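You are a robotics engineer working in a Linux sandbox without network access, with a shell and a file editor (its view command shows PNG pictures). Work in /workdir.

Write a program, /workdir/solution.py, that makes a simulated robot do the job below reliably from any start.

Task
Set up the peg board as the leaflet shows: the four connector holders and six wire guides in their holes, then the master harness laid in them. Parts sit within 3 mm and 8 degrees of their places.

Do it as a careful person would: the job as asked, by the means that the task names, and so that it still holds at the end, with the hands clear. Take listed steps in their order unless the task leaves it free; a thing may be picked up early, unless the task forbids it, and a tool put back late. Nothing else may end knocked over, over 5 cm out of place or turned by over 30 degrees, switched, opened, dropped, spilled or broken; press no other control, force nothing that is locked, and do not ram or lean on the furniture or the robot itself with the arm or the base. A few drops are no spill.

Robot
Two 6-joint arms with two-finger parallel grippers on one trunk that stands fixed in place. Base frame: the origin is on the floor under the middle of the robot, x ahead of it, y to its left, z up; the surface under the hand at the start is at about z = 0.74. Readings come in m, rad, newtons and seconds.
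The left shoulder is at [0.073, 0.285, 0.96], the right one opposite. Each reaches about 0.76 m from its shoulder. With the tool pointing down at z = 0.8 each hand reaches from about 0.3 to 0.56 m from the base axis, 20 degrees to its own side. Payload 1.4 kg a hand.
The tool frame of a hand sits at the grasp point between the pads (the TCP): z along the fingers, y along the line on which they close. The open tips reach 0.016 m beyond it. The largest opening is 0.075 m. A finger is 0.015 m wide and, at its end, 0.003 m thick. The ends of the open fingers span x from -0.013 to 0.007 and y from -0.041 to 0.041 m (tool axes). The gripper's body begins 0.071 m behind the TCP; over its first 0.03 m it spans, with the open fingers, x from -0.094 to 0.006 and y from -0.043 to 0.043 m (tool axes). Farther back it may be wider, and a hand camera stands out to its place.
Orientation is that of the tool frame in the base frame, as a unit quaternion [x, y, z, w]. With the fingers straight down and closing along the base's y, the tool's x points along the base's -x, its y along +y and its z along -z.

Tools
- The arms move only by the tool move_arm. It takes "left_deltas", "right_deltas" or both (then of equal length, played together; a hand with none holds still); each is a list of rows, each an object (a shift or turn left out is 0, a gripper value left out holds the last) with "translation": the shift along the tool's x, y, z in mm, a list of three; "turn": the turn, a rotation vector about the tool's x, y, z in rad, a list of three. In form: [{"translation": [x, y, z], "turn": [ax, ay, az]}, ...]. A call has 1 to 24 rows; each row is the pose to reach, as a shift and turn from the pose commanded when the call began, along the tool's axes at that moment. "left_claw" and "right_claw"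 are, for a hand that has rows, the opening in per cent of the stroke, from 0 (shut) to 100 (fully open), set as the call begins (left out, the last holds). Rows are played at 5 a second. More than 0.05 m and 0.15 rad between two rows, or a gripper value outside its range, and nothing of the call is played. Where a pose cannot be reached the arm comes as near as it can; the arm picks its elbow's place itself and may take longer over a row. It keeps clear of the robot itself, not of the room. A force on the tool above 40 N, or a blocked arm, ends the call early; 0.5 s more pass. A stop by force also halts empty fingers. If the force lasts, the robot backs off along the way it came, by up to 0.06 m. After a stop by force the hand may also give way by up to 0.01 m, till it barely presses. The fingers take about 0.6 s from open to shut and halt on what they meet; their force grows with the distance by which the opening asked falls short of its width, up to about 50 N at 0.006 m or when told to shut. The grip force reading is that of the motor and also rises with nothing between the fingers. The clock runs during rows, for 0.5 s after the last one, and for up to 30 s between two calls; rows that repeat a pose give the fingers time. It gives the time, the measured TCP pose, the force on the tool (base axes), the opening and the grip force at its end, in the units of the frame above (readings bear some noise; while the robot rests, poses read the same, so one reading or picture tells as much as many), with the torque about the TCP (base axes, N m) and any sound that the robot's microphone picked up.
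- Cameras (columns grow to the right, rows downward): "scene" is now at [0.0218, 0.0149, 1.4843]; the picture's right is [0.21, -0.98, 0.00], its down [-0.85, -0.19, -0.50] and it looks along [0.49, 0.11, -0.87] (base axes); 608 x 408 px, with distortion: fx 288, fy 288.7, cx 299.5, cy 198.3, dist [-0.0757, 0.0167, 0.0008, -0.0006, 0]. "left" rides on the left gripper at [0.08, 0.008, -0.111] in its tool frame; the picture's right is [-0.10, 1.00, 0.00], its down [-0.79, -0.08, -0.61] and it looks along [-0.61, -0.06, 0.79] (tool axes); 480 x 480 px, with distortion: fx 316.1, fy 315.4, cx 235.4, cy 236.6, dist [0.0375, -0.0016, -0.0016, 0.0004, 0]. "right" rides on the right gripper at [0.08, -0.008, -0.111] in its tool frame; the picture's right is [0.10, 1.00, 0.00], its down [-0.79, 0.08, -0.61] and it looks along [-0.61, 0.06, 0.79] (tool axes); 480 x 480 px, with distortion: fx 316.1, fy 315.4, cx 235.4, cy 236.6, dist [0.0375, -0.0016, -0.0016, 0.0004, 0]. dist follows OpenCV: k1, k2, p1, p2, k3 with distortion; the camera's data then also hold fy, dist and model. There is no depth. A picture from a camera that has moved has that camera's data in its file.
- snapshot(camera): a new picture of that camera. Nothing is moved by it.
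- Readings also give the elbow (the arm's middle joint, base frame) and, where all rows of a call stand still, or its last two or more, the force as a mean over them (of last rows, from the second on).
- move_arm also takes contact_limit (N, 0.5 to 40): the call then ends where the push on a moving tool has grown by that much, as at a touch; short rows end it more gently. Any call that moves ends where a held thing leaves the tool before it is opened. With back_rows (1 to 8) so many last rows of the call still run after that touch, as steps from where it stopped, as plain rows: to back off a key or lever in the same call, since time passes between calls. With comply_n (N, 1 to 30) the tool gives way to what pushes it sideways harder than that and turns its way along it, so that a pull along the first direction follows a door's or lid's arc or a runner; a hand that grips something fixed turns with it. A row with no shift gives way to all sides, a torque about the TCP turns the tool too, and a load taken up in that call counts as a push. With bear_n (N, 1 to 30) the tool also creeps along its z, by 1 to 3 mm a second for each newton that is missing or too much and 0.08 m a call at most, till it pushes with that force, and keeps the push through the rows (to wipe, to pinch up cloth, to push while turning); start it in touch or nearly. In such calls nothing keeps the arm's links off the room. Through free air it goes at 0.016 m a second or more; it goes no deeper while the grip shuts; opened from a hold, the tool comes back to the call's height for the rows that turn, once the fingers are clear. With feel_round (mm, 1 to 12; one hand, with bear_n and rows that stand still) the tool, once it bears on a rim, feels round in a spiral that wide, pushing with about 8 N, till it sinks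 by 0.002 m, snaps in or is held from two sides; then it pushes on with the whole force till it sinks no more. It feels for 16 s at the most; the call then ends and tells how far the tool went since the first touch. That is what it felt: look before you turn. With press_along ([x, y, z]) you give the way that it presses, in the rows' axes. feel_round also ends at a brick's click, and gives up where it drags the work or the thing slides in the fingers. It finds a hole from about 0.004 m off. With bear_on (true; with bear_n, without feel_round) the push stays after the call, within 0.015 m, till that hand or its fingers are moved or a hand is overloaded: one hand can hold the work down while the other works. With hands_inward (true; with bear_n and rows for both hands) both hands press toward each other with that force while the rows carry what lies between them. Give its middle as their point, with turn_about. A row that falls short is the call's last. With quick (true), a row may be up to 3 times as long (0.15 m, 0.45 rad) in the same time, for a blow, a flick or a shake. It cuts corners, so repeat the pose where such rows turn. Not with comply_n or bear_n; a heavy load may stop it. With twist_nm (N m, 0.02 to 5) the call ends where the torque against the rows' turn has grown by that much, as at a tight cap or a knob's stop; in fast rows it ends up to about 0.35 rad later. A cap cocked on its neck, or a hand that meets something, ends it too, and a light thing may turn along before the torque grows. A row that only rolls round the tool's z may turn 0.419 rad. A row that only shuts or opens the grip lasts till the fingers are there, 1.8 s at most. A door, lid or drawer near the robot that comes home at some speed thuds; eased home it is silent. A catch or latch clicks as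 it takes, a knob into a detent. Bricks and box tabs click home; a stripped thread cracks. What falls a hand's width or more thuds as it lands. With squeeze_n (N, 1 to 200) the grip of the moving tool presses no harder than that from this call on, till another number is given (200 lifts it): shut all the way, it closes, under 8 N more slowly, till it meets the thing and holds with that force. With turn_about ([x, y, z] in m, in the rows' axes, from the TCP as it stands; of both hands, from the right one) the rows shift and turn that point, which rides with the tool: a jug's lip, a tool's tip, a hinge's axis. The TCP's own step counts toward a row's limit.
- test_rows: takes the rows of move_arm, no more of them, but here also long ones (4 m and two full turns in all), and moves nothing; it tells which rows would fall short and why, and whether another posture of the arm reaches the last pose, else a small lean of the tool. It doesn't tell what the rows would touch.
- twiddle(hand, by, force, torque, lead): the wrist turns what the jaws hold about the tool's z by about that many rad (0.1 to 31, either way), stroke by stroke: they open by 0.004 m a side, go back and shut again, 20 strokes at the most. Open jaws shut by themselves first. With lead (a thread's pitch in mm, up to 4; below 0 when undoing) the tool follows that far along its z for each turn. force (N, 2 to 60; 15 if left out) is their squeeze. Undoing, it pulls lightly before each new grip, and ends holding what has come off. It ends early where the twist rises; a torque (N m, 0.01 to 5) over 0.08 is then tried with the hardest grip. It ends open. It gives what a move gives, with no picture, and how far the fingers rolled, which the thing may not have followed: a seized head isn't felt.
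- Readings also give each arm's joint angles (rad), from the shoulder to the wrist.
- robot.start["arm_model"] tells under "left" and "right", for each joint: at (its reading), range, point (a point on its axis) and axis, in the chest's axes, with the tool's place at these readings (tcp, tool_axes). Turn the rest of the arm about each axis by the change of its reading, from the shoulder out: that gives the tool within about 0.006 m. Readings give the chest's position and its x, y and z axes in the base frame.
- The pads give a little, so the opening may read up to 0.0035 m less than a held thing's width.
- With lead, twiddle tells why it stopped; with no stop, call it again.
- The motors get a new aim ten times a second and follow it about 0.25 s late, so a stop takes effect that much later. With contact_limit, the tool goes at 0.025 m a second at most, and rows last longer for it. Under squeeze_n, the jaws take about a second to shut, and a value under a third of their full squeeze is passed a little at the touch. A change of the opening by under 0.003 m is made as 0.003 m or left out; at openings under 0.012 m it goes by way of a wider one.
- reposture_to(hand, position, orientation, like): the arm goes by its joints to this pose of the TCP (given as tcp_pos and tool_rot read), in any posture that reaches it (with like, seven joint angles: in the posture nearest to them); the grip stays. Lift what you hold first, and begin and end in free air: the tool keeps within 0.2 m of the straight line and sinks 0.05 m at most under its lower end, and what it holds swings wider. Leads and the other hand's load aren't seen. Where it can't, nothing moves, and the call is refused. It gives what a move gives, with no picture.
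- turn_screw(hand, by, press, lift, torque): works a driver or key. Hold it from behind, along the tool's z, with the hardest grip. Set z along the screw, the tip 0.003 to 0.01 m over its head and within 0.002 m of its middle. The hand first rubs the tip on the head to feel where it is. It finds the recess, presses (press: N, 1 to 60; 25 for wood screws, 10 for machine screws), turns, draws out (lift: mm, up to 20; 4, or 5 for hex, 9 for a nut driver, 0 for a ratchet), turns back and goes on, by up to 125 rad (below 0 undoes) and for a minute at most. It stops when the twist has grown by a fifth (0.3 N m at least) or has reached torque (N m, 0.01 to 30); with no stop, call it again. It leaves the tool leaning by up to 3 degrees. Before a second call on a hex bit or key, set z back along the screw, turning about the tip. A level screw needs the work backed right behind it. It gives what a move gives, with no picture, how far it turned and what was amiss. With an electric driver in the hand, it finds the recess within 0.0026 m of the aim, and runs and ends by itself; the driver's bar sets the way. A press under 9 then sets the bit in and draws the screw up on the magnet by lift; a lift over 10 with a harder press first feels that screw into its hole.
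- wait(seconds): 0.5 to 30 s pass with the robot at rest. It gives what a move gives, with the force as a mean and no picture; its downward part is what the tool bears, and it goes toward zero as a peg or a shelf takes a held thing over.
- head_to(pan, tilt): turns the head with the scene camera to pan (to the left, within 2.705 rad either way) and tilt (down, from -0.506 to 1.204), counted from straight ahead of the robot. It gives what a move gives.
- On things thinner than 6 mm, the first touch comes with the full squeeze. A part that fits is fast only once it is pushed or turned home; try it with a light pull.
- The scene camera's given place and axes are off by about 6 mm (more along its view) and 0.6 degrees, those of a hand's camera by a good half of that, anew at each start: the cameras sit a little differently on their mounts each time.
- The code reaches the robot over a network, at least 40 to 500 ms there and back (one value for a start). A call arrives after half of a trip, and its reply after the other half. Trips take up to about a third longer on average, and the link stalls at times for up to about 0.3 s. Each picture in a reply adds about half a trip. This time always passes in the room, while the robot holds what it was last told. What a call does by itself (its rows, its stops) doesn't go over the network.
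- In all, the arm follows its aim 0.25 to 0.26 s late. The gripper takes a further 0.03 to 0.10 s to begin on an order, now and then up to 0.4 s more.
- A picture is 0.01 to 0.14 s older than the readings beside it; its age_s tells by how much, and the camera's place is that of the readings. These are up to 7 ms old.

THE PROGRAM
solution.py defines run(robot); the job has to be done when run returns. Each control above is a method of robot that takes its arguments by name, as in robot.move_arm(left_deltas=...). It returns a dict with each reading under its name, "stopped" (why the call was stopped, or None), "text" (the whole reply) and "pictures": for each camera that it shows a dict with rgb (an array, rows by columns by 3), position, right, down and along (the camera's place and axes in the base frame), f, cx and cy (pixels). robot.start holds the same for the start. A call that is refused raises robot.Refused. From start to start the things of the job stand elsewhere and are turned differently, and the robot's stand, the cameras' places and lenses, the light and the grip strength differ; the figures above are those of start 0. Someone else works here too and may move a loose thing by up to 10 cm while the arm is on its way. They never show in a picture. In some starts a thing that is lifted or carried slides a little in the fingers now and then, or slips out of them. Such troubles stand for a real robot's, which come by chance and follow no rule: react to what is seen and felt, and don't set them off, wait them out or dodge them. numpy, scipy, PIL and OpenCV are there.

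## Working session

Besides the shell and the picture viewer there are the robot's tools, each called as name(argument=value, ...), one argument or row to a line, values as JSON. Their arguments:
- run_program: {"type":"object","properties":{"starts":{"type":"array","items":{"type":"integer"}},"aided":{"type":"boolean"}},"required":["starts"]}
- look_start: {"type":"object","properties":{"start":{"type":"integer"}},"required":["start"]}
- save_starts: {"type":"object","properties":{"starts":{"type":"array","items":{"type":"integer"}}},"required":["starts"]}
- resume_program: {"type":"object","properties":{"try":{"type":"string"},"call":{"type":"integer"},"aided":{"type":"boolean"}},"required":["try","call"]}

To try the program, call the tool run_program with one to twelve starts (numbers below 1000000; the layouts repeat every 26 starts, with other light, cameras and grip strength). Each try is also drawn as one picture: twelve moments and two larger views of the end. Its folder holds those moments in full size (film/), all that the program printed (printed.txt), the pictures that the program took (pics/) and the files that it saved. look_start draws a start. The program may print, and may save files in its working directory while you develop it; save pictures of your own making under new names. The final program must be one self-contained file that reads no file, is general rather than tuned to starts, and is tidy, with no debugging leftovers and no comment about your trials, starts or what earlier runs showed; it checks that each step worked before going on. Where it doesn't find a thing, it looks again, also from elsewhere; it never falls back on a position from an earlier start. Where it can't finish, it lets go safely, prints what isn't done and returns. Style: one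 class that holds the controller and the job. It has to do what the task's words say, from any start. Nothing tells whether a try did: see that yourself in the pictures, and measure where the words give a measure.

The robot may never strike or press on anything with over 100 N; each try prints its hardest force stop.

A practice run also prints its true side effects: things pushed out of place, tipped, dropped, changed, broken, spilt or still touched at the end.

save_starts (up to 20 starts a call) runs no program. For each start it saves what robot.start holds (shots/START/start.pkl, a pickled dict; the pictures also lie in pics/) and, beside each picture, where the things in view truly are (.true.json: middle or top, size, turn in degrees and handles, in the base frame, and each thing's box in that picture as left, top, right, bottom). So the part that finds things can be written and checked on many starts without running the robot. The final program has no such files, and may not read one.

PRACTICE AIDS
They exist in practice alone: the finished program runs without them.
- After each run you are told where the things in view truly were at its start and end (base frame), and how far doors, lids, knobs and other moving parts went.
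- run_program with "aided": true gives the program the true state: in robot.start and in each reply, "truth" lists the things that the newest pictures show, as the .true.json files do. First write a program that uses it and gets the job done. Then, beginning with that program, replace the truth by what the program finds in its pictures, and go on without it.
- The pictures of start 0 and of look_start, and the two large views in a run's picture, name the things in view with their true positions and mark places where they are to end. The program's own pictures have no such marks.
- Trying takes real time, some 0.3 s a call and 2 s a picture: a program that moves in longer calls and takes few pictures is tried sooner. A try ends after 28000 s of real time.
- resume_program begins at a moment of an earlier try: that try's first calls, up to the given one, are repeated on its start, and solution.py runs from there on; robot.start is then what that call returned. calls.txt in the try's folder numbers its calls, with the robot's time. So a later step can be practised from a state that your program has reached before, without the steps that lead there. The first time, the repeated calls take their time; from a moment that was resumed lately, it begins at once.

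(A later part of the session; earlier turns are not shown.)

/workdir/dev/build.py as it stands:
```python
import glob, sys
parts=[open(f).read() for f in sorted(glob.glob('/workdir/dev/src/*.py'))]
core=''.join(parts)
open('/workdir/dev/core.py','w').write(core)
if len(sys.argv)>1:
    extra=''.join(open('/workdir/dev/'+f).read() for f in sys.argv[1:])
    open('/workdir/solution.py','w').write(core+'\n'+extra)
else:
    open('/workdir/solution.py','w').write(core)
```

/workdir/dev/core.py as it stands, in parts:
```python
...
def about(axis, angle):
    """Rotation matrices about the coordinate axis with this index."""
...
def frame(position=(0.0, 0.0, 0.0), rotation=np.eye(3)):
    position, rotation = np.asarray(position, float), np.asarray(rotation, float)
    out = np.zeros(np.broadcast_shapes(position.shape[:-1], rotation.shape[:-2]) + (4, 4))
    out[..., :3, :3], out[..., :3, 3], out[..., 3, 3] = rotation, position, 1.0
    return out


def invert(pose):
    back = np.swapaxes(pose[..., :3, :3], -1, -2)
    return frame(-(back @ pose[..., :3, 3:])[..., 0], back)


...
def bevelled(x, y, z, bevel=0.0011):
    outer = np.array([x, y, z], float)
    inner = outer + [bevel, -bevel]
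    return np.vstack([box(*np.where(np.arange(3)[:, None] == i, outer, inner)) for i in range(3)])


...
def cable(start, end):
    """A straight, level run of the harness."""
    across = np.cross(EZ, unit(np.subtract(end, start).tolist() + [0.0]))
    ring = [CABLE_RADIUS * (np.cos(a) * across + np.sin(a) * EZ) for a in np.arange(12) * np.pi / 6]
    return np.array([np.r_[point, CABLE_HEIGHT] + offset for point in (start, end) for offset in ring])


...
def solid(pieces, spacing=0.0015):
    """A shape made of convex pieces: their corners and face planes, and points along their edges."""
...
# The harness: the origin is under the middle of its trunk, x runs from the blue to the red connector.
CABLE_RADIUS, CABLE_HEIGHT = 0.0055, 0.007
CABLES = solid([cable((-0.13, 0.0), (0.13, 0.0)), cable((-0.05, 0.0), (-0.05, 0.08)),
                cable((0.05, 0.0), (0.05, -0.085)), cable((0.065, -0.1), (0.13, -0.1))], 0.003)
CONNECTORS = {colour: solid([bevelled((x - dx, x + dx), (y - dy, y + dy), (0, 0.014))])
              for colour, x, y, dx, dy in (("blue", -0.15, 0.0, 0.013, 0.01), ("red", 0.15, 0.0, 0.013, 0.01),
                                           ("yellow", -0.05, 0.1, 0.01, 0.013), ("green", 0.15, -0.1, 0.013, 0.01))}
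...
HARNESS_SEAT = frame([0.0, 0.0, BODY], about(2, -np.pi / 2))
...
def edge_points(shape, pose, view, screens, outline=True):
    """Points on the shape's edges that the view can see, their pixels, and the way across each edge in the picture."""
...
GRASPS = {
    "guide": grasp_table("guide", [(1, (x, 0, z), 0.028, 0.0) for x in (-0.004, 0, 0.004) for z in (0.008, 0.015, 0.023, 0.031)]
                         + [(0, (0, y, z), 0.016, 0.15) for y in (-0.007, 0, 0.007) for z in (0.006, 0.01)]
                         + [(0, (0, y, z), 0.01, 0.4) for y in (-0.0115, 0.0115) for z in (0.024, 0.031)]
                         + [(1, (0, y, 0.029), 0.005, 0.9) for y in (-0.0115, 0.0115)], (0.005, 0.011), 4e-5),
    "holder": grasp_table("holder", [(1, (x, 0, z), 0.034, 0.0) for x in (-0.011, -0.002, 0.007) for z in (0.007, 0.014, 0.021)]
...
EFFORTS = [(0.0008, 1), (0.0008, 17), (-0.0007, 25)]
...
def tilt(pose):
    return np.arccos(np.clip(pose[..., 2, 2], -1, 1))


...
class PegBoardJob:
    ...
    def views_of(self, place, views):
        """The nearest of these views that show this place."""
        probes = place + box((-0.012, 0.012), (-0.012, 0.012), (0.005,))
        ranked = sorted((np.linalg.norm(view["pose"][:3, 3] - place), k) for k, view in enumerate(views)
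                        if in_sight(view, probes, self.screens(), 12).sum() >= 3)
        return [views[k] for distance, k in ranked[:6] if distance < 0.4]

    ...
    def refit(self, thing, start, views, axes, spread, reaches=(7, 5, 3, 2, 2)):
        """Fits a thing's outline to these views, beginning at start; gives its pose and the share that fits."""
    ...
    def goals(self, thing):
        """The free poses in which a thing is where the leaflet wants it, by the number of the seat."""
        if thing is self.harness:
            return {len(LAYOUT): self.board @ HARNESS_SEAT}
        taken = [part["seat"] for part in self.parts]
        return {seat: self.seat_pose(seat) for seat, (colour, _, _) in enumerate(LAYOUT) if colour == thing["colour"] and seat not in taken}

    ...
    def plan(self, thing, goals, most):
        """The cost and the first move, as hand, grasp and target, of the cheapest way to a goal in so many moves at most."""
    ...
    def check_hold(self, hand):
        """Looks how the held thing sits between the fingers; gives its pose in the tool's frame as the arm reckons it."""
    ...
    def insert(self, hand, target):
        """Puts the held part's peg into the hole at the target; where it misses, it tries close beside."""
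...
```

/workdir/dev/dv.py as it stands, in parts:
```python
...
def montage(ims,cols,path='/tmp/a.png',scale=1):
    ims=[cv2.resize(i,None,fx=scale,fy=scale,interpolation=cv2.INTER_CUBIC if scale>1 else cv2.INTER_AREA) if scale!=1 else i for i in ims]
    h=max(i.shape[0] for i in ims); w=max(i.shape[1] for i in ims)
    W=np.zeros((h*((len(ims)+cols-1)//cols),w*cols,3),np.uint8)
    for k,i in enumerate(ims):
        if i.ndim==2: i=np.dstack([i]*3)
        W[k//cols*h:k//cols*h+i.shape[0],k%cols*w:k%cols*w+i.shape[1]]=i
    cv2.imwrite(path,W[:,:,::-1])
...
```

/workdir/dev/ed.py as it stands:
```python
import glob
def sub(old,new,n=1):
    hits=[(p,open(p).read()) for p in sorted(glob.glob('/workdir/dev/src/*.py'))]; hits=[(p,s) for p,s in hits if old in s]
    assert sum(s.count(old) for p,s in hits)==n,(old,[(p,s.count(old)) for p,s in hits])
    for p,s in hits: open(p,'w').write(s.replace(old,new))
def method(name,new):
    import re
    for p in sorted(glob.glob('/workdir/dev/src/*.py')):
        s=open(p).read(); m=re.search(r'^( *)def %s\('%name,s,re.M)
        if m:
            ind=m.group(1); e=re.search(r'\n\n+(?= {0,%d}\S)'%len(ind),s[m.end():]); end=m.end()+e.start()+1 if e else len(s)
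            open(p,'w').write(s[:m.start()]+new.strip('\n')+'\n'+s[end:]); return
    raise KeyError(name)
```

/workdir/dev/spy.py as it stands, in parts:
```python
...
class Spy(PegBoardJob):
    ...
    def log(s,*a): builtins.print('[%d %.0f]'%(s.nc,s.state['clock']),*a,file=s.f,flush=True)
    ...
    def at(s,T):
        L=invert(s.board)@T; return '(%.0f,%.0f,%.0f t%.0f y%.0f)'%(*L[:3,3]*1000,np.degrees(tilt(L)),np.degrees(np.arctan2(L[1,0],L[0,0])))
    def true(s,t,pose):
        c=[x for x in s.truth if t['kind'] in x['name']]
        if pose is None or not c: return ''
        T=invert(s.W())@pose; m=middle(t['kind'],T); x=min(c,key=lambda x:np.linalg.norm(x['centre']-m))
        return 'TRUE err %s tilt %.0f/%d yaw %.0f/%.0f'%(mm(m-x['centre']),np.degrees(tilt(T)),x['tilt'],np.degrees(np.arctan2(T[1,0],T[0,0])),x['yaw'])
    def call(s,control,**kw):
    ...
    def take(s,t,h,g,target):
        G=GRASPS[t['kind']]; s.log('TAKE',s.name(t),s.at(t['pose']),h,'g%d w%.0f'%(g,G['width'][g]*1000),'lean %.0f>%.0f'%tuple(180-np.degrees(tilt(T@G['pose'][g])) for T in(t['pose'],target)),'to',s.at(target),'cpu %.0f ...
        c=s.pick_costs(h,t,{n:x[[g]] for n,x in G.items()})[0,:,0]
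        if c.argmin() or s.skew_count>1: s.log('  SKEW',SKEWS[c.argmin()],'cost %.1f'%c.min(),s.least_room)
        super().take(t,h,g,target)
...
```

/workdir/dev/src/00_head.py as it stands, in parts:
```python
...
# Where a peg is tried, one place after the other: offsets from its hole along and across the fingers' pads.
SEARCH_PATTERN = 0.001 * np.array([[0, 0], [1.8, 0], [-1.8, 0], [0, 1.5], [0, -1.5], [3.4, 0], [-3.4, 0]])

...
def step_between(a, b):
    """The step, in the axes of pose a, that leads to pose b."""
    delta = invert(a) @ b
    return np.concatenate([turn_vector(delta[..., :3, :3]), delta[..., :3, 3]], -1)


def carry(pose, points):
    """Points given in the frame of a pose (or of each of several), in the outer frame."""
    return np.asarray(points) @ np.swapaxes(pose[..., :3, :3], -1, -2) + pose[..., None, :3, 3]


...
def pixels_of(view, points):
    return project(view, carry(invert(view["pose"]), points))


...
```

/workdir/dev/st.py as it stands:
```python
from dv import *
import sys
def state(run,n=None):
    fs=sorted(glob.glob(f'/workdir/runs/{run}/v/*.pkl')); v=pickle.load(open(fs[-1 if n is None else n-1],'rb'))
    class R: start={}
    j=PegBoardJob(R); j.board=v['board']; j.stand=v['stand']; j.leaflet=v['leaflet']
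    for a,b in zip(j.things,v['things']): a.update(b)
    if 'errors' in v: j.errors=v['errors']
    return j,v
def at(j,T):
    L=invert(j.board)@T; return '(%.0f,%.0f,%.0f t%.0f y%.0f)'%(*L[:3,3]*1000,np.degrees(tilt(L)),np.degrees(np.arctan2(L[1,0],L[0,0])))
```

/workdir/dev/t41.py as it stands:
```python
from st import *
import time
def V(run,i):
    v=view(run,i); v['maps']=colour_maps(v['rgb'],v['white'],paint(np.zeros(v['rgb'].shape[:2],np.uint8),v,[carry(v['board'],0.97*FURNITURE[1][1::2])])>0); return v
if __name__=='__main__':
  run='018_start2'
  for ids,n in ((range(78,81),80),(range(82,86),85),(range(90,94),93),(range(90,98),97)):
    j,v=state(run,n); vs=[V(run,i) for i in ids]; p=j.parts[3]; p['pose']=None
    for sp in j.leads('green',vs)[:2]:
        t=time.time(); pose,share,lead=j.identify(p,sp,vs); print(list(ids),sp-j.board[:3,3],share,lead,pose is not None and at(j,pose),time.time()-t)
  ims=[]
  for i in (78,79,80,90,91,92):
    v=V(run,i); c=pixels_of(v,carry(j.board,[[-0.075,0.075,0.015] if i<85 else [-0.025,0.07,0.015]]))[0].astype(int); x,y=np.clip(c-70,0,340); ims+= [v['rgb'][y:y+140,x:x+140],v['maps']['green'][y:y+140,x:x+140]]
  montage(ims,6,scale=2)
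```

```bash
cd /workdir/dev; export OMP_NUM_THREADS=1; grep -h "note master10" ../runs/01[89]_*/log.txt | cut -d']' -f2- | cut -c15-100 | sort | awk '{printf "%s | ", $0} END {print ""}' | sed 's/TRUE err//g; s/tilt 0\/0//g' | cut -c1-4200; cat > t45.py <<'E'
from t41 import *
run='019_start18'
def ov(v,pose,c,half,k):
    im=v['rgb']; c=pixels_of(v,[c])[0].astype(int); x,y=np.clip(c-half,0,480-2*half); im=cv2.resize(im[y:y+2*half,x:x+2*half],None,fx=k,fy=k,interpolation=cv2.INTER_CUBIC)
    im=(255*(im/255.)**0.7).astype(np.uint8)
    for sh in [CABLES]+list(CONNECTORS.values()):
        _,px,_=edge_points(sh,pose,v,[])
        for q in px: cv2.circle(im,tuple(np.round((q-[x,y]+0.5)*k-0.5).astype(int).tolist()),1,(255,0,255),-1)
    return im
j,v=state(run,126); pose=j.harness['pose']; ims=[]
for col,sh in CONNECTORS.items():
    c=carry(pose,[sh['middle']])[0]; vs=j.views_of(c,[V(run,i) for i in range(121,127)])
    ims+=[ov(v,pose,c,50,4) for v in vs[:2]]
montage(ims,4)
E
python3 t45.py
```

```text
0 (-0,-2,13 t0 y-90) seat None  [0.1, -0.3, -2.1]  yaw -90/-90 | 0 (-0,1,13 t0 y-90) seat 10  [0.0, -0.5, -1.8]  yaw -90/-90 | 0 (-1,-0,13 t0 y-90) seat 10  [-0.2, -0.3, -1.9]  yaw -90/-90 | 0 (-1,1,13 t0 y-90) seat 10  [-0.6, -0.1, -1.7]  yaw -90/-90 | 0 (-22,408,-20 t0 y-101) seat None  [-1.0, -1.5, 0.5]  yaw -101/-101 | 0 (-3,361,-19 t0 y-120) seat None  [0.1, 0.5, 0.9]  yaw -120/-120 | 0 (-39,347,-19 t0 y-103) seat None  [-0.5, 0.4, 0.8]  yaw -103/-103 | 0 (-44,347,-19 t0 y63) seat None  [-0.2, 0.1, 1.2]  yaw 63/63 | 0 (-51,339,-19 t0 y67) seat None  [0.5, 1.0, 0.9]  yaw 67/68 | 0 (-6,391,-19 t0 y-41) seat None  [1.2, 0.5, 1.1]  yaw -41/-41 | 0 (-8,392,-19 t0 y-40) seat None  [1.4, 0.5, 1.4]  yaw -40/-40 | 0 (0,-0,13 t1 y-90) seat 10  [0.9, -0.3, -2.0] tilt 1/0 yaw -90/-90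 | 0 (0,-1,13 t0 y-90) seat 10  [-0.0, -0.2, -1.9]  yaw -90/-90 | 0 (0,0,13 t0 y-90) seat 10  [-0.0, 0.3, -1.9]  yaw -90/-90 | 0 (0,0,13 t0 y-90) seat 10  [-0.0, 0.5, -1.9]  yaw -90/-90 | 0 (0,0,13 t1 y-90) seat 10  [0.8, 0.4, -2.4] tilt 1/0 yaw -90/-90 | 0 (0,1,13 t0 y-90) seat 10  [-0.0, 0.4, -1.9]  yaw -90/-90 | 0 (0,1,13 t1 y-90) seat 10  [0.6, -0.2, -2.1] tilt 1/0 yaw -90/-90 | 0 (0,2,12 t1 y-90) seat None  [0.9, -0.1, -3.1] tilt 1/0 yaw -90/-90 | 0 (1,-0,13 t0 y-91) seat 10  [1.2, -0.0, -2.3]  yaw -91/-90 | 0 (1,-1,12 t1 y-91) seat 10  [1.6, 0.3, -3.1] tilt 1/0 yaw -91/-90 | 0 (1,-1,13 t0 y-90) seat 10  [0.1, 0.1, -1.9]  yaw -90/-90 | 0 (1,-1,13 t0 y-90) seat 10  [0.2, 0.1, -2.2]  yaw -90/-90 | 0 (1,-2,13 t0 y-90) seat 10  [0.7, 0.2, -2.0]  yaw -90/-90 | 0 (1,0,13 t0 y-90) seat 10  [0.3, 0.4, -1.8]  yaw -90/-90 | 0 (1,1,13 t0 y-89) seat 10  [0.3, -0.4, -2.1]  yaw -89/-90 | 0 (1,1,13 t0 y-90) seat 10  [0.6, -0.1, -2.3]  yaw -90/-90 | 0 (1,2,13 t0 y-90) seat 10  [-0.2, 0.1, -1.8]  yaw -90/-90 | 0 (1,360,-19 t0 y90) seat None  [-0.5, 0.8, 0.6]  yaw 90/90 | 0 (1,361,-19 t0 y90) seat None  [0.2, 0.9, 0.8]  yaw 90/90 | 0 (11,364,-19 t0 y97) seat None  [0.4, 0.5, 0.6]  yaw 97/97 | 0 (16,398,-19 t0 y41) seat None  [-0.5, 0.2, 0.6]  yaw 41/41 | 0 (17,347,-19 t0 y179) seat None  [0.3, 0.5, 0.7]  yaw 179/179 | 0 (17,407,-20 t0 y-131) seat None  [-0.7, 0.6, 0.3]  yaw -131/-131 | 0 (18,388,-19 t0 y132) seat None  [-1.2, 0.5, 1.2]  yaw 132/132 | 0 (2,-1,13 t0 y-90) seat 10  [0.3, 0.0, -1.9]  yaw -90/-90 | 0 (2,2,13 t0 y-90) seat None  [0.6, 0.2, -2.5]  yaw -90/-89 | 0 (2,2,13 t1 y-90) seat None  [0.4, 0.6, -2.2] tilt 1/0 yaw -90/-90 | 0 (2,361,-19 t0 y90) seat None  [0.6, 0.8, 0.9]  yaw 90/90 | 0 (28,407,-19 t0 y-109) seat None  [0.4, -0.0, 1.2]  yaw -109/-109 | 0 (29,443,-19 t0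 y-63) seat None  [-0.4, 0.7, 1.0]  yaw -63/-63 | 0 (3,0,13 t0 y-90) seat None  [0.2, 0.3, -2.0]  yaw -90/-90 | 0 (3,1,13 t1 y-90) seat None  [0.6, 0.4, -2.3] tilt 1/0 yaw -90/-90 | 0 (3,360,-19 t0 y90) seat None  [0.4, 0.5, 0.8]  yaw 90/90 | 0 (3,360,-19 t0 y90) seat None  [1.1, 1.2, 0.7]  yaw 90/90 | 0 (34,429,-20 t0 y-25) seat None  [0.9, 1.3, 0.3]  yaw -25/-25 | 0 (4,2,12 t0 y-90) seat None  [2.1, 0.6, -2.9]  yaw -90/-90 | 0 (4,360,-19 t0 y90) seat None  [1.1, 1.1, 0.9]  yaw 90/90 | 0 (40,370,-19 t0 y113) seat None  [-0.5, 0.1, 1.1]  yaw 113/113 | 0 (52,388,-20 t0 y165) seat None  [-0.3, 1.9, 0.4]  yaw 165/165 | 0 (58,430,-19 t0 y-161) seat None  [-0.3, 0.8, 1.3]  yaw -161/-161 | 0 (59,395,-18 t0 y106) seat None  [-0.4, 1.0, 1.6]  yaw 106/105 | 0 (8,403,-19 t0 y134) seat None  [0.6, 1.0, 0.9]  yaw 134/134 | 0 (81,342,-19 t0 y-12) seat None  [-0.1, 0.3, 1.2]  yaw -12/-12 | 0 (83,402,-20 t0 y-169) seat None  [-0.3, 0.9, 0.1]  yaw -169/-169 | 0 (93,397,-18 t0 y-112) seat None  [0.6, 0.5, 1.7]  yaw -112/-112 | 
```

View /tmp/a.png

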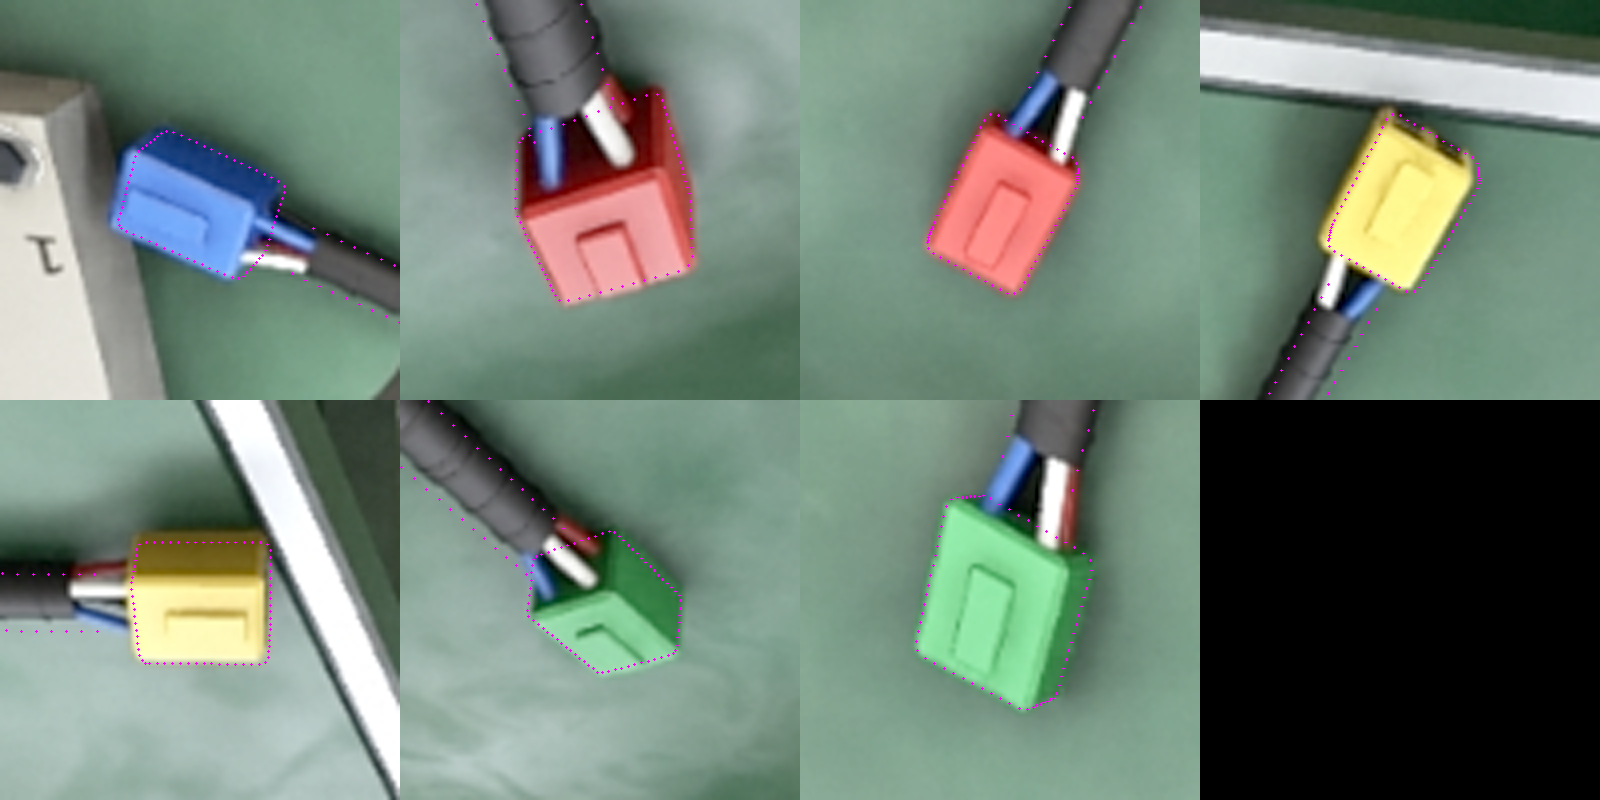

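```bash
cd /workdir/dev; export OMP_NUM_THREADS=1 OPENBLAS_NUM_THREADS=1; cat > t46.py <<'E'
from t41 import *
import core,re
from multiprocessing import Pool
RUNS=['019_start%d'%i for i in (2,6,9,12,13,14,15,16,17,18,19,26)]
def cases(run):
    L=open(f'/workdir/runs/{run}/log.txt').read().split('\n'); out=[]
    for k,l in enumerate(L):
        if 'note master10 (' in l and 'survey' in L[k-1]:
            a,b=map(int,re.search(r'views (\d+) - (\d+)',L[k-1]).groups()); x,y,z,t,yaw=map(float,re.search(r'\((\S+),(\S+),(\S+) t(\S+) y(\S+)\)',l).groups())
            j,_=state(run,b); out.append((j,[V(run,i) for i in range(a,b+1)],j.board@frame(np.array([x,y,z])/1000,about(2,np.radians(yaw))),z>0))
    return out
def conn(dx=0.013,dy=0.01,h=0.014,out=0.0,z0=0.0):
    return {c: solid([bevelled((x-a,x+a),(y-b,y+b),(z0,h))]) for c,x,y,a,b in (("blue",-0.15-out,0,dx,dy),("red",0.15+out,0,dx,dy),("yellow",-0.05,0.1+out,dy,dx),("green",0.15+out,-0.1,dx,dy))}
def cab(r,h,end=0.13):
    core.CABLE_RADIUS,core.CABLE_HEIGHT=r,h; d=end-0.13
    return solid([cable((-end,0.0),(end,0.0)),cable((-0.05,0.0),(-0.05,0.08+d)),cable((0.05,0.0),(0.05,-0.085)),cable((0.065,-0.1),(end,-0.1))],0.003)
C=[c for r in RUNS for c in cases(r)]
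def ev(a):
    kind,p=a; res=[]
    if kind=='c': core.CONNECTORS=conn(*p)
    else: core.CABLES=cab(*p)
    for j,vs,T,on in C:
        if on!=(kind=='k'): continue
        pose,share=j.refit(j.harness,T,vs,frame(T[:3,3]),(0.1,0.1,0.1,0.01,0.01,0.01),(5,3,2,2)); res.append((share,(invert(j.board)@pose)[2,3]*1000))
    return a,np.mean(res,0),np.std(res,0)
if __name__=='__main__':
    A=[('c',p) for p in [(0.013,0.01,0.014),(0.013,0.01,0.015),(0.013,0.01,0.016),(0.0125,0.01,0.015),(0.012,0.01,0.015),(0.0135,0.01,0.015),(0.013,0.0095,0.015),(0.013,0.0105,0.015),(0.013,0.01,0.015,0.001),(0.013,0.01,0.015,-0.001)]]
    A+=[('k',p) for p in [(0.0055,0.007),(0.005,0.0055),(0.0055,0.0055),(0.006,0.006),(0.0052,0.0055),(0.0052,0.0055,0.125)]]
    with Pool(2) as P:
        for r in P.map(ev,A,1): print(*r)
E
time python3 t46.py
```

```text
('c', (0.013, 0.01, 0.014)) [  0.7604 -19.2348] [0.029  0.3195]
('c', (0.013, 0.01, 0.015)) [  0.802 -20.048] [0.0293 0.3048]
('c', (0.013, 0.01, 0.016)) [  0.8175 -20.7311] [0.0274 0.2955]
('c', (0.0125, 0.01, 0.015)) [  0.7993 -19.7398] [0.026  0.3262]
('c', (0.012, 0.01, 0.015)) [  0.7631 -19.4273] [0.0293 0.3428]
('c', (0.0135, 0.01, 0.015)) [  0.7658 -20.3495] [0.0353 0.3261]
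('c', (0.013, 0.0095, 0.015)) [  0.7585 -19.8742] [0.0388 0.3286]
('c', (0.013, 0.0105, 0.015)) [  0.7724 -20.1615] [0.0286 0.2906]
('c', (0.013, 0.01, 0.015, 0.001)) [  0.7856 -21.396 ] [0.0373 0.4097]
('c', (0.013, 0.01, 0.015, -0.001)) [  0.7752 -18.7186] [0.0389 0.5112]
('k', (0.0055, 0.007)) [ 0.7146 12.8394] [0.0773 0.4042]
('k', (0.005, 0.0055)) [ 0.6762 14.3055] [0.0712 0.4531]
('k', (0.0055, 0.0055)) [ 0.7154 14.278 ] [0.0759 0.4587]
('k', (0.006, 0.006)) [ 0.6438 13.6969] [0.0756 0.4766]
('k', (0.0052, 0.0055)) [ 0.6981 14.3054] [0.0736 0.4555]
('k', (0.0052, 0.0055, 0.125)) [ 0.7139 14.3004] [0.0755 0.4489]
real	0m32.204s
user	0m48.545s
sys	0m1.432s
```

```bash
cd /workdir/dev; export OMP_NUM_THREADS=1 OPENBLAS_NUM_THREADS=1; cat > t47.py <<'E'
from t46 import *
def one(k):
    j,vs,T,on=C[k]; h=j.harness
    pose,share=j.refit(h,T,vs,frame(T[:3,3]),(0.1,0.1,0.1,0.01,0.01,0.01),(9,7,5,3,2,2)); h.update(pose=pose,failed=[],seat=None)
    e=step_between(j.board@HARNESS_SEAT,pose)
    for eff in EFFORTS:
        j.least_room,j.skew_count=eff; cost,m=j.plan(h,list(j.goals(h).values()),3)
        if m: break
    G=m and GRASPS['harness']['pose'][m[1]]
    return '%s share %.2f n%d %s cost %.1f %s room %.4f %s'%(at(j,pose),share,len(vs),on and (np.round(np.degrees(e[:3]),1),np.round(e[3:]*1000,1)),cost,m and m[0],eff[0],m and (np.round(carry(G,[[0,0,0.0155]])[0]*1000,1),'lean %.0f'%(180-np.degrees(tilt(G))),'c%.2f'%GRASPS['harness']['cost'][m[1]],at(j,m[2])))
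if __name__=='__main__':
    with Pool(2) as P:
        for r in sorted(P.map(one,range(len(C)),1),key=lambda r:'False' in r): print(r.replace('array',''))
E
python3 - <<'E'
from ed import *
sub('CABLE_RADIUS, CABLE_HEIGHT = 0.0055, 0.007','CABLE_RADIUS, CABLE_HEIGHT = 0.0055, 0.0057')
sub('''CABLES = solid([cable((-0.13, 0.0), (0.13, 0.0)), cable((-0.05, 0.0), (-0.05, 0.08)),
                cable((0.05, 0.0), (0.05, -0.085)), cable((0.065, -0.1), (0.13, -0.1))], 0.003)''','''CABLES = solid([cable((-0.126, 0.0), (0.126, 0.0)), cable((-0.05, 0.0), (-0.05, 0.076)),
                cable((0.05, 0.0), (0.05, -0.085)), cable((0.065, -0.1), (0.126, -0.1))], 0.003)''')
sub('(y - dy, y + dy), (0, 0.014))','(y - dy, y + dy), (0, 0.016))')
sub('[[0, 0], [1.8, 0], [-1.8, 0], [0, 1.5], [0, -1.5], [3.4, 0], [-3.4, 0]]','[[-0.4, 0], [-2.1, 0], [1.5, 0], [-0.4, 1.5], [-0.4, -1.5], [-3.7, 0], [3.1, 0]]')
E
python3 build.py spy.py; time python3 t47.py
```

```text
(-1,1,15 t0 y-90) share 0.75 n3 (([-0.3,  0. ,  0. ]), ([-0.9, -1.1,  0.6])) cost 0.3 right room 0.0008 (([19.6,  0. ,  2.7]), 'lean 8', 'c0.03', '(0,0,14 t0 y-90)')
(4,2,13 t0 y-90) share 0.73 n3 (([-0. , -0.1,  0.1]), ([-1.6,  3.6, -0.6])) cost 0.3 left room 0.0008 (([28.2,  0. ,  1.4]), 'lean 15', 'c0.11', '(0,0,14 t0 y-90)')
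(1,-1,13 t1 y-91) share 0.65 n2 (([ 0.6, -0.1, -0.7]), ([ 0.7,  1.2, -0.8])) cost 0.3 left room 0.0008 (([28.2,  0. ,  1.4]), 'lean 15', 'c0.11', '(0,0,14 t0 y-90)')
(0,0,14 t0 y-90) share 0.82 n3 (([0. , 0. , 0.4]), ([-0.5,  0.5,  0.4])) cost 0.4 right room 0.0008 (([19.6,  0. ,  2.7]), 'lean 8', 'c0.03', '(0,0,14 t0 y-90)')
(1,-2,14 t0 y-90) share 0.71 n3 (([-0. ,  0.1, -0. ]), ([1.8, 1.1, 0.4])) cost 0.5 right room 0.0008 (([25.3,  0. ,  1.5]), 'lean 22', 'c0.18', '(0,0,14 t0 y-90)')
(1,1,14 t0 y-89) share 0.66 n3 (([0.2, 0.2, 0.5]), ([-0.6,  0.6,  0.3])) cost 0.5 right room 0.0008 (([25.3,  0. ,  1.5]), 'lean 22', 'c0.18', '(0,0,14 t0 y-90)')
(2,2,14 t0 y-90) share 0.69 n3 (([ 0.4, -0.2,  0.3]), ([-2.1,  2.2, -0.2])) cost 0.3 left room 0.0008 (([28.2,  0. ,  1.4]), 'lean 15', 'c0.11', '(0,0,14 t0 y-90)')
(0,0,14 t1 y-90) share 0.60 n3 (([ 0.9, -0.3, -0.2]), ([-0.4,  0.3, -0.1])) cost 0.3 left room 0.0008 (([28.2,  0. ,  1.4]), 'lean 15', 'c0.11', '(0,0,14 t0 y-90)')
(-1,-0,14 t0 y-90) share 0.72 n3 (([ 0. , -0. ,  0.2]), ([ 0.3, -0.6,  0.4])) cost 0.5 right room 0.0008 (([25.3,  0. ,  1.5]), 'lean 22', 'c0.18', '(0,0,14 t0 y-90)')
(1,-1,14 t0 y-90) share 0.87 n3 (([-0.1,  0.1, -0. ]), ([0.9, 0.6, 0.4])) cost 0.3 left room 0.0008 (([28.2,  0. ,  1.4]), 'lean 15', 'c0.11', '(0,0,14 t0 y-90)')
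(0,2,13 t1 y-90) share 0.66 n3 (([-0.6, -0.2,  0.3]), ([-1.9,  0.4, -0.9])) cost 0.3 left room 0.0008 (([28.2,  0. ,  1.4]), 'lean 15', 'c0.11', '(0,0,14 t0 y-90)')
(1,-0,14 t0 y-91) share 0.65 n2 (([ 0.2, -0.2, -0.7]), ([ 0.1,  0.7, -0. ])) cost 0.3 left room 0.0008 (([28.2,  0. ,  1.4]), 'lean 15', 'c0.11', '(0,0,14 t0 y-90)')
(-0,-2,14 t0 y-90) share 0.84 n3 (([-0.1, -0.1, -0.1]), ([ 2.3, -0.5,  0.3])) cost 0.1 right room 0.0008 (([19.6,  0. ,  2.7]), 'lean 8', 'c0.03', '(0,0,14 t0 y-90)')
(0,0,14 t0 y-90) share 0.82 n3 (([-0. ,  0. ,  0.1]), ([-0.3,  0.5,  0.4])) cost 0.1 right room 0.0008 (([19.6,  0. ,  2.7]), 'lean 8', 'c0.03', '(0,0,14 t0 y-90)')
(0,-1,14 t0 y-90) share 0.82 n3 (([-0.1,  0. ,  0. ]), ([1.2, 0.5, 0.4])) cost 0.1 right room 0.0008 (([19.6,  0. ,  2.7]), 'lean 8', 'c0.03', '(0,0,14 t0 y-90)')
(1,0,14 t0 y-90) share 0.73 n3 (([-0. ,  0. , -0.4]), ([-0.4,  0.8,  0.5])) cost 0.3 left room 0.0008 (([28.2,  0. ,  1.4]), 'lean 15', 'c0.11', '(0,0,14 t0 y-90)')
(11,364,-21 t0 y97) share 0.78 n4 False cost 2.1 left room 0.0008 (([27.6,  0. ,  4.3]), 'lean 22', 'c0.35', '(0,0,14 t0 y-90)')
(30,443,-20 t0 y-63) share 0.84 n5 False cost 0.6 left room 0.0008 (([20.2,  0. ,  4.2]), 'lean 8', 'c0.11', '(0,0,14 t0 y-90)')
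(-39,347,-21 t0 y-103) share 0.84 n5 False cost 2.1 left room 0.0008 (([27.6,  0. ,  4.3]), 'lean 22', 'c0.35', '(0,0,14 t0 y-90)')
(52,388,-21 t0 y165) share 0.86 n5 False cost 5.2 left room 0.0008 (([20. ,  0. ,  4.2]), 'lean 0', 'c0.36', '(2,360,-21 t0 y90)')
(3,360,-21 t0 y90) share 0.81 n4 False cost 2.0 left room 0.0008 (([27.6,  0. ,  4.3]), 'lean 22', 'c0.35', '(0,0,14 t0 y-90)')
(17,347,-21 t0 y179) share 0.88 n5 False cost 5.2 left room 0.0008 (([20. ,  0. ,  4.2]), 'lean 0', 'c0.36', '(1,360,-21 t0 y90)')
(1,361,-21 t0 y90) share 0.82 n4 False cost 2.1 left room 0.0008 (([27.6,  0. ,  4.3]), 'lean 22', 'c0.35', '(0,0,14 t0 y-90)')
(28,407,-20 t0 y-109) share 0.83 n5 False cost 1.6 left room 0.0008 (([20. ,  0. ,  4.2]), 'lean 0', 'c0.36', '(0,0,14 t0 y-90)')
(84,402,-21 t0 y-169) share 0.81 n5 False cost 4.7 left room 0.0008 (([20. ,  0. ,  4.2]), 'lean 0', 'c0.36', '(1,360,-21 t0 y90)')
(3,360,-21 t0 y90) share 0.80 n4 False cost 1.7 left room 0.0008 (([27.4,  0. ,  4.3]), 'lean 15', 'c0.35', '(0,0,14 t0 y-90)')
(8,403,-21 t0 y134) share 0.79 n4 False cost 4.2 left room 0.0008 (([20. ,  0. ,  4.2]), 'lean 0', 'c0.36', '(2,360,-21 t0 y90)')
(2,361,-20 t0 y90) share 0.81 n5 False cost 1.1 left room 0.0008 (([20.2,  0. ,  4.2]), 'lean 8', 'c0.11', '(0,0,14 t0 y-90)')
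(81,342,-20 t0 y-12) share 0.81 n4 False cost 0.5 left room 0.0008 (([20.2,  0. ,  4.2]), 'lean 8', 'c0.11', '(0,0,14 t0 y-90)')
(-44,348,-20 t0 y63) share 0.83 n4 False cost 3.6 left room 0.0008 (([-22.2,   0. ,   4.4]), 'lean 30', 'c0.69', '(0,0,14 t0 y-90)')
(-51,339,-21 t0 y67) share 0.83 n4 False cost 4.8 left room 0.0008 (([-75.4,   0. ,   4.3]), 'lean 22', 'c1.09', '(0,0,14 t0 y-90)')
(34,429,-21 t0 y-25) share 0.76 n5 False cost 2.4 left room 0.0008 (([-75.8,   0. ,   4.2]), 'lean 8', 'c0.92', '(0,0,14 t0 y-90)')
(17,407,-21 t0 y-131) share 0.82 n5 False cost 3.8 left room 0.0008 (([20. ,  0. ,  4.2]), 'lean 0', 'c0.36', '(2,360,-21 t0 y90)')
(1,360,-21 t0 y90) share 0.81 n4 False cost 0.7 left room 0.0008 (([20.2,  0. ,  4.2]), 'lean 8', 'c0.11', '(0,0,14 t0 y-90)')
real	0m23.991s
user	0m31.442s
sys	0m1.258s
```

```bash
cd /workdir/dev; python3 - <<'E'
import re,glob,sys
sys.path.insert(0,'/workdir/dev')
import importlib.util
src=''.join(open(f).read() for f in sorted(glob.glob('src_old4/*.py'))); ns={}; exec(src,ns); G=ns['GRASPS']['harness']
import numpy as np
for f in sorted(glob.glob('../runs/01[89]_*/log.txt')):
    L=open(f).read().split('\n')
    for k,l in enumerate(L):
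        m=re.search(r'TAKE master10 \((\S+),(\S+),(\S+) .*? (\w+) g(\d+) w11 (lean \S+)',l)
        if m and float(m[3])<0:
            tip=ns['carry'](G['pose'][int(m[5])],[[0,0,0.0155]])[0]*1000
            H=[re.search(r'(w[\d.]+) ([\d.]+) .*chg (\[.*?\]) (\[.*?\])',x) for x in L[k:k+8] if ' hold ' in x][:2]
            print(f[8:19],m[4][0],tip.round(1)[[0,2]],m[6],[(h[1],h[2],h[4]) for h in H])
E
```

```text
018_start1/ l [28.1  4.2] lean 22>22 [('w9.9', '0.5', '[-0.4, 0.1, -0.0]'), ('w9.9', '0.44', '[-0.3, -0.3, 0.1]')]
018_start10 l [20.4  4. ] lean 8>8 [('w10.1', '0.6', '[0.0, -0.0, 0.0]'), ('w10.1', '0.45', '[-0.7, 0.4, -0.1]')]
018_start11 l [20.4  4. ] lean 8>8 [('w9.9', '0.6', '[0.0, -0.0, -0.0]'), ('w9.9', '0.44', '[-0.6, 0.4, -0.0]')]
018_start3/ l [19.8  5.5] lean 7>8 [('w10.1', '0.73', '[0.3, -0.0, -0.0]'), ('w10.1', '0.74', '[0.0, 0.0, 0.0]')]
018_start3/ r [19.2  5.7] lean 30>30 [('w10.1', '0.5', '[2.0, -3.2, -1.0]'), ('w10.1', '0.4', '[0.1, 0.0, -0.1]')]
018_start4/ l [20.  4.] lean 0>0 [('w10.4', '0.61', '[0.2, -0.1, -0.0]'), ('w10.4', '0.44', '[-0.2, 0.1, 0.1]')]
018_start5/ r [19.1  5.8] lean 37>38 [('w10.1', '0.52', '[1.9, -2.6, -1.4]'), ('w10.1', '0.39', '[-0.2, -0.1, -0.0]')]
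018_start7/ l [20.2  5.5] lean 8>8 [('w10.2', '0.72', '[-0.4, 0.1, -0.1]'), ('w10.2', '0.71', '[0.0, 0.0, -0.0]')]
018_start7/ l [20.4  4. ] lean 8>8 [('w10.2', '0.6', '[0.0, -0.0, 0.0]'), ('w10.2', '0.41', '[-0.9, 0.5, -0.1]')]
018_start8/ l [-21.5   4.4] lean 30>30 [('w10.1', '0.3', '[-1.1, -5.8, -0.1]'), ('w10.1', '0.52', '[-0.0, -0.0, -0.0]')]
018_start8/ l [-22.2   5.7] lean 30>30 [('w10.1', '0.39', '[-0.3, -2.3, -0.3]'), ('w10.1', '0.15', '[-0.4, 2.0, -0.1]')]
019_start12 l [19.8  5.5] lean 8>8 [('w10.0', '0.57', '[-0.0, -0.2, -0.0]'), ('w10.0', '0.66', '[-0.0, -0.1, -0.0]')]
019_start12 l [27.6  5.6] lean 23>22 [('w10.0', '0.66', '[-0.2, -0.0, -0.0]'), ('w10.0', '0.44', '[-0.4, -0.4, 0.1]')]
019_start13 l [20.2  5.5] lean 8>8 [('w10.1', '0.77', '[-0.2, 0.0, -0.1]'), ('w10.1', '0.78', '[0.0, -0.0, -0.0]')]
019_start13 l [27.6  5.6] lean 22>22 [('w10.1', '0.68', '[0.0, -0.1, -0.0]'), ('w10.1', '0.4', '[-0.5, -0.1, 0.0]')]
019_start14 l [20.  4.] lean 0>0 [('w10.2', '0.6', '[0.0, 0.0, 0.0]'), ('w10.2', '0.41', '[-0.4, 0.3, -0.1]')]
019_start15 l [20.2  5.5] lean 8>8 [('w9.9', '0.7', '[-0.3, 0.1, 0.0]'), ('w9.9', '0.71', '[0.0, -0.0, -0.0]')]
019_start15 l [27.8  4.1] lean 15>15 [('w9.9', '0.52', '[-0.2, 0.3, 0.0]'), ('w9.9', '0.42', '[-0.3, -0.1, 0.1]')]
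019_start16 l [20.2  5.5] lean 8>8 [('w10.2', '0.65', '[-0.3, 0.1, -0.0]'), ('w10.2', '0.67', '[-0.0, 0.0, -0.0]')]
019_start16 l [27.8  4.1] lean 15>15 [('w10.2', '0.5', '[-0.1, 0.2, -0.0]'), ('w10.2', '0.56', '[-0.3, -0.2, 0.0]')]
019_start17 l [20.4  4. ] lean 8>8 [('w9.9', '0.29', '[-0.0, -5.2, -0.0]'), ('w9.9', '0.24', '[-0.6, -1.1, -1.1]')]
019_start18 l [-22.1   5.8] lean 37>38 []
019_start18 l [-22.1   5.8] lean 38>38 [('w10.3', '0.55', '[0.5, 0.3, 0.2]'), ('w10.0', '0.62', '[-0.5, -0.4, -0.0]')]
019_start19 l [27.6  5.6] lean 23>22 [('w10.0', '0.72', '[-0.0, 0.0, -0.0]'), ('w10.0', '0.65', '[-0.4, -0.3, 0.1]')]
019_start2/ l [27.6  5.6] lean 23>22 [('w10.1', '0.69', '[-0.2, 0.1, 0.1]'), ('w10.1', '0.68', '[-0.4, -0.4, 0.2]')]
019_start26 l [20.2  5.5] lean 7>8 [('w10.1', '0.6', '[-0.2, 0.1, -0.0]'), ('w10.1', '0.63', '[-0.1, 0.0, -0.0]')]
019_start26 l [20.4  4. ] lean 8>8 [('w10.1', '0.37', '[0.0, -5.2, 0.0]'), ('w10.1', '0.52', '[0.1, 2.5, -0.3]')]
019_start6/ l [20.4  4. ] lean 7>8 [('w10.0', '0.52', '[-0.3, 0.2, -0.0]'), ('w10.0', '0.43', '[-0.4, 0.1, -0.1]')]
019_start9/ l [27.6  5.6] lean 22>22 [('w10.0', '0.6', '[0.1, -0.1, 0.0]'), ('w10.0', '0.5', '[-0.5, -0.4, 0.1]')]
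```

```bash
cd /workdir/dev; export OMP_NUM_THREADS=1 OPENBLAS_NUM_THREADS=1; cat > t48.py <<'E'
from t41 import *
import re
from multiprocessing import Pool
def cases():
    out=[]
    for f in sorted(glob.glob('/workdir/runs/01[89]_*/log.txt')):
        L=open(f).read().split('\n'); on=False
        for l in L:
            if 'TAKE' in l:
                on='master' in l and float(re.search(r'\(\S+?,\S+?,(\S+) ',l)[1])<0; cur=[]
                if on: out.append((f.split('/')[3],cur))
            elif on and ' hold ' in l: cur.append(int(re.search(r'hold v(\d+)',l)[1]))
    return [c for c in out if c[1]]
def one(c):
    run,ids=c; j,v=state(run,ids[0]); j.held={'thing':j.harness,'hand':v['camera'],'in hand':v['held'][1]@frame([0,0,-0.0016]),'share':0,'askew':0}; s=run[1:]; ims=[]
    j.width=lambda h:0.01; j.tool=lambda h:np.eye(4)
    for i in ids[:3]:
        v=V(run,i); j.look=lambda h:v; g0=j.held['in hand']; j.check_hold(v['camera']); e=step_between(g0,j.held['in hand']); T=v['tool']@j.held['in hand']
        tr=[x for x in v['truth'] if 'harness' in x['name']]
        s+=' | %.2f %s %s t%.0f/%s'%(j.held['share'],np.round(np.degrees(e[:3]),1).tolist(),np.round(e[3:]*1000,1).tolist(),np.degrees(tilt(T)),tr[0]['tilt'] if tr else '?')
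        im=v['rgb'].copy()
        for sh in [CABLES]+list(CONNECTORS.values()):
            for q in edge_points(sh,T,v,[])[1]: cv2.circle(im,tuple(np.round(q).astype(int).tolist()),0,(255,0,255),-1)
        ims.append((j.held['share'],im))
    return s,ims
if __name__=='__main__':
    with Pool(2) as P: R=P.map(one,cases(),1)
    for r in R: print(r[0].replace('-0.0','0').replace('0.0','0').replace(', ',','))
    montage([i[1] for i in sorted([i for r in R for i in r[1]],key=lambda i:i[0])[:8]],4)
E
python3 t48.py
```

```text
18_start1 | 0.50 [0,0.1,0.1] [-0.2,0.1,-0.1] t1/1 | 0.51 [0.3,-0.2,0.2] [0.3,-0.2,-0.2] t1/1 | 0.58 [-0.2,0.2,-0.1] [-0.1,0,0.2] t1/1
18_start10 | 0.60 [0,0,0] [0,0,0] t1/1 | 0.45 [0.3,0.1,0.2] [0.1,0,0.1] t1/1 | 0.44 [0,0,0] [0,0.3,0.1] t1/2
18_start11 | 0.60 [0,0,0] [0,0,0] t1/0 | 0.37 [0.4,0.2,0.2] [0.4,0,0.4] t1/1 | 0.50 [0.3,0.1,0.1] [0,0,0.1] t1/1
18_start3 | 0.75 [0,0,0] [-0.4,0,0.1] t1/1 | 0.75 [0,0,0] [0.1,0,0] t0/1 | 0.75 [0,0,0] [0,0,0] t0/1
18_start3 | 0.75 [0.3,0.7,-0.1] [-2.7,0,2.0] t0/1 | 0.57 [-0.5,-0.4,0.1] [-1.2,0.5,0.7] t5/5 | 0.60 [0,0,0] [0,0,0] t5/5
18_start4 | 0.66 [0,0,0] [-0.4,0,0.1] t1/1 | 0.46 [-0.1,0,0.1] [0.2,0,0.7] t0/0 | 0.50 [0,0.1,0.1] [0,-0.3,0.2] t0/0
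18_start5 | 0.74 [0,0,0] [-1.2,-0.1,-0.2] t2/2 | 0.54 [-0.1,-0.1,0] [-0.1,0.1,0.1] t4/4 | 0.61 [0,0,0] [0,0,0] t5/4
18_start7 | 0.76 [-0.1,0,0] [-0.5,-0.1,-0.1] t0/0 | 0.79 [0,0,0] [0,0,0.1] t1/1 | 0.76 [0,0,0] [-0.1,0,-0.1] t1/1
18_start7 | 0.60 [0,0,0] [0,0,0] t0/0 | 0.47 [0.6,0.2,0.2] [-0.1,0.1,0] t1/0 | 0.53 [0.1,0,0] [0,0.4,0.2] t0/1
18_start8 | 0.55 [0,0,0] [1.4,-0.2,-0.1] t1/2 | 0.62 [0,0,0] [0.2,-0.1,-0.1] t6/7 | 0.57 [0,0.1,0] [0,0,-0.1] t6/7
18_start8 | 0.57 [-0.1,-0.1,0] [0.2,-0.1,-0.7] t1/1 | 0.49 [0,0.1,0.1] [0.4,0,0.1] t3/4 | 0.48 [0.1,0.1,0.2] [0,0.1,-0.2] t2/1
19_start12 | 0.80 [0,0.1,0.1] [-0.5,-0.1,0.2] t1/1 | 0.82 [0.1,0,0] [-0.2,0,0] t1/1 | 0.79 [-0.1,0,0] [-0.3,0,-0.1] t0/1
19_start12 | 0.72 [0.2,0,0.1] [0.2,0.1,0] t1/1 | 0.51 [-0.1,0.2,0.1] [0.3,-0.1,0.3] t1/1 | 0.54 [-0.1,0,0] [0,0,-0.1] t1/1
19_start13 | 0.78 [0.1,0.1,0.1] [-0.9,-0.1,0.3] t0/0 | 0.80 [0,0,0] [-0.2,0,0.1] t1/1 | 0.79 [-0.1,0,0] [-0.3,-0.1,0] t1/1
19_start13 | 0.72 [0,-0.1,0] [0,0,0.2] t0/0 | 0.48 [0.4,-0.1,0.4] [-0.3,0.2,0.2] t1/1 | 0.50 [-0.1,-0.1,0] [0.1,0,0] t1/1
19_start14 | 0.60 [0,0,0] [0,0,0] t0/0 | 0.42 [0,0.1,0.1] [0.4,-0.2,0] t0/0 | 0.44 [0.2,0.2,0.1] [0,0,0.2] t0/1
19_start15 | 0.76 [0,0,0] [0.4,0.1,0.1] t1/0 | 0.78 [0.1,0,0] [0,0.1,0.1] t1/1 | 0.77 [-0.1,0,0] [-0.2,-0.1,-0.1] t1/1
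19_start15 | 0.53 [0.1,0,0] [0.1,0,-0.1] t0/1 | 0.49 [0.3,0,0.2] [-0.1,-0.2,-0.2] t0/0 | 0.55 [0,-0.1,0] [0,-0.1,-0.1] t1/1
19_start16 | 0.77 [-0.1,0,0] [-0.2,0,-0.1] t0/1 | 0.74 [0,0,0] [-0.1,0,0.1] t1/2 | 0.79 [0,0,0] [-0.2,0,0] t1/2
19_start16 | 0.53 [0,0,0] [0.1,0.1,0.1] t1/1 | 0.55 [0,0,0] [0,-0.2,-0.1] t1/1 | 0.52 [0.1,0,0] [0.1,0,-0.1] t1/1
19_start17 | 0.60 [0,-5.2,0] [2.0,0,-1.6] t4/1 | 0.37 [0.9,0.4,-0.1] [0.9,0.3,-2.1] t1/5 | 0.37 [0.1,0.2,0] [0.2,-0.2,-0.9] t2/6
19_start18 | 0.55 [-0.2,0.3,-0.4] [-0.7,-0.4,0.9] t1/1 | 0.70 [0,0.2,0.2] [-0.6,0.2,0.4] t1/1 | 0.76 [0,0.1,0] [-0.3,0,0.1] t2/2
19_start19 | 0.76 [0,0,0] [0.1,-0.1,0] t1/1 | 0.75 [0,-0.1,0.1] [-0.6,-0.1,0.2] t1/1 | 0.74 [0,0,0] [0.1,0,-0.1] t1/1
19_start2 | 0.71 [0.2,0,0] [0.3,-0.2,-0.1] t1/0 | 0.76 [0,0.1,0.1] [-0.2,-0.1,0.4] t1/1 | 0.79 [-0.1,0.1,0] [-0.2,0,0.1] t2/2
19_start26 | 0.76 [-0.1,0,0] [-0.7,-0.2,-0.1] t0/0 | 0.75 [0,0,0] [-0.2,0,0] t1/1 | 0.76 [0,0,0] [-0.1,0,0] t1/1
19_start26 | 0.60 [0,-5.2,0] [2.0,0,-1.6] t5/0 | 0.58 [0.6,0.9,0.7] [0.7,-0.4,-4.6] t1/5 | 0.53 [0.1,0,0.1] [-0.3,0.1,0.2] t1/3
19_start6 | 0.52 [0.1,-0.1,0] [0.2,0.1,0.1] t0/0 | 0.41 [0.4,0.2,0.3] [-0.4,0,0.6] t0/0 | 0.48 [0,0.1,0] [-0.2,0,0.4] t0/0
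19_start9 | 0.70 [-0.1,-0.1,-0.1] [0,-0.1,0.1] t0/0 | 0.61 [0.2,-0.1,0.1] [0,0.1,0.1] t1/1 | 0.60 [0,0.1,0] [-0.1,0,0.1] t1/1
```

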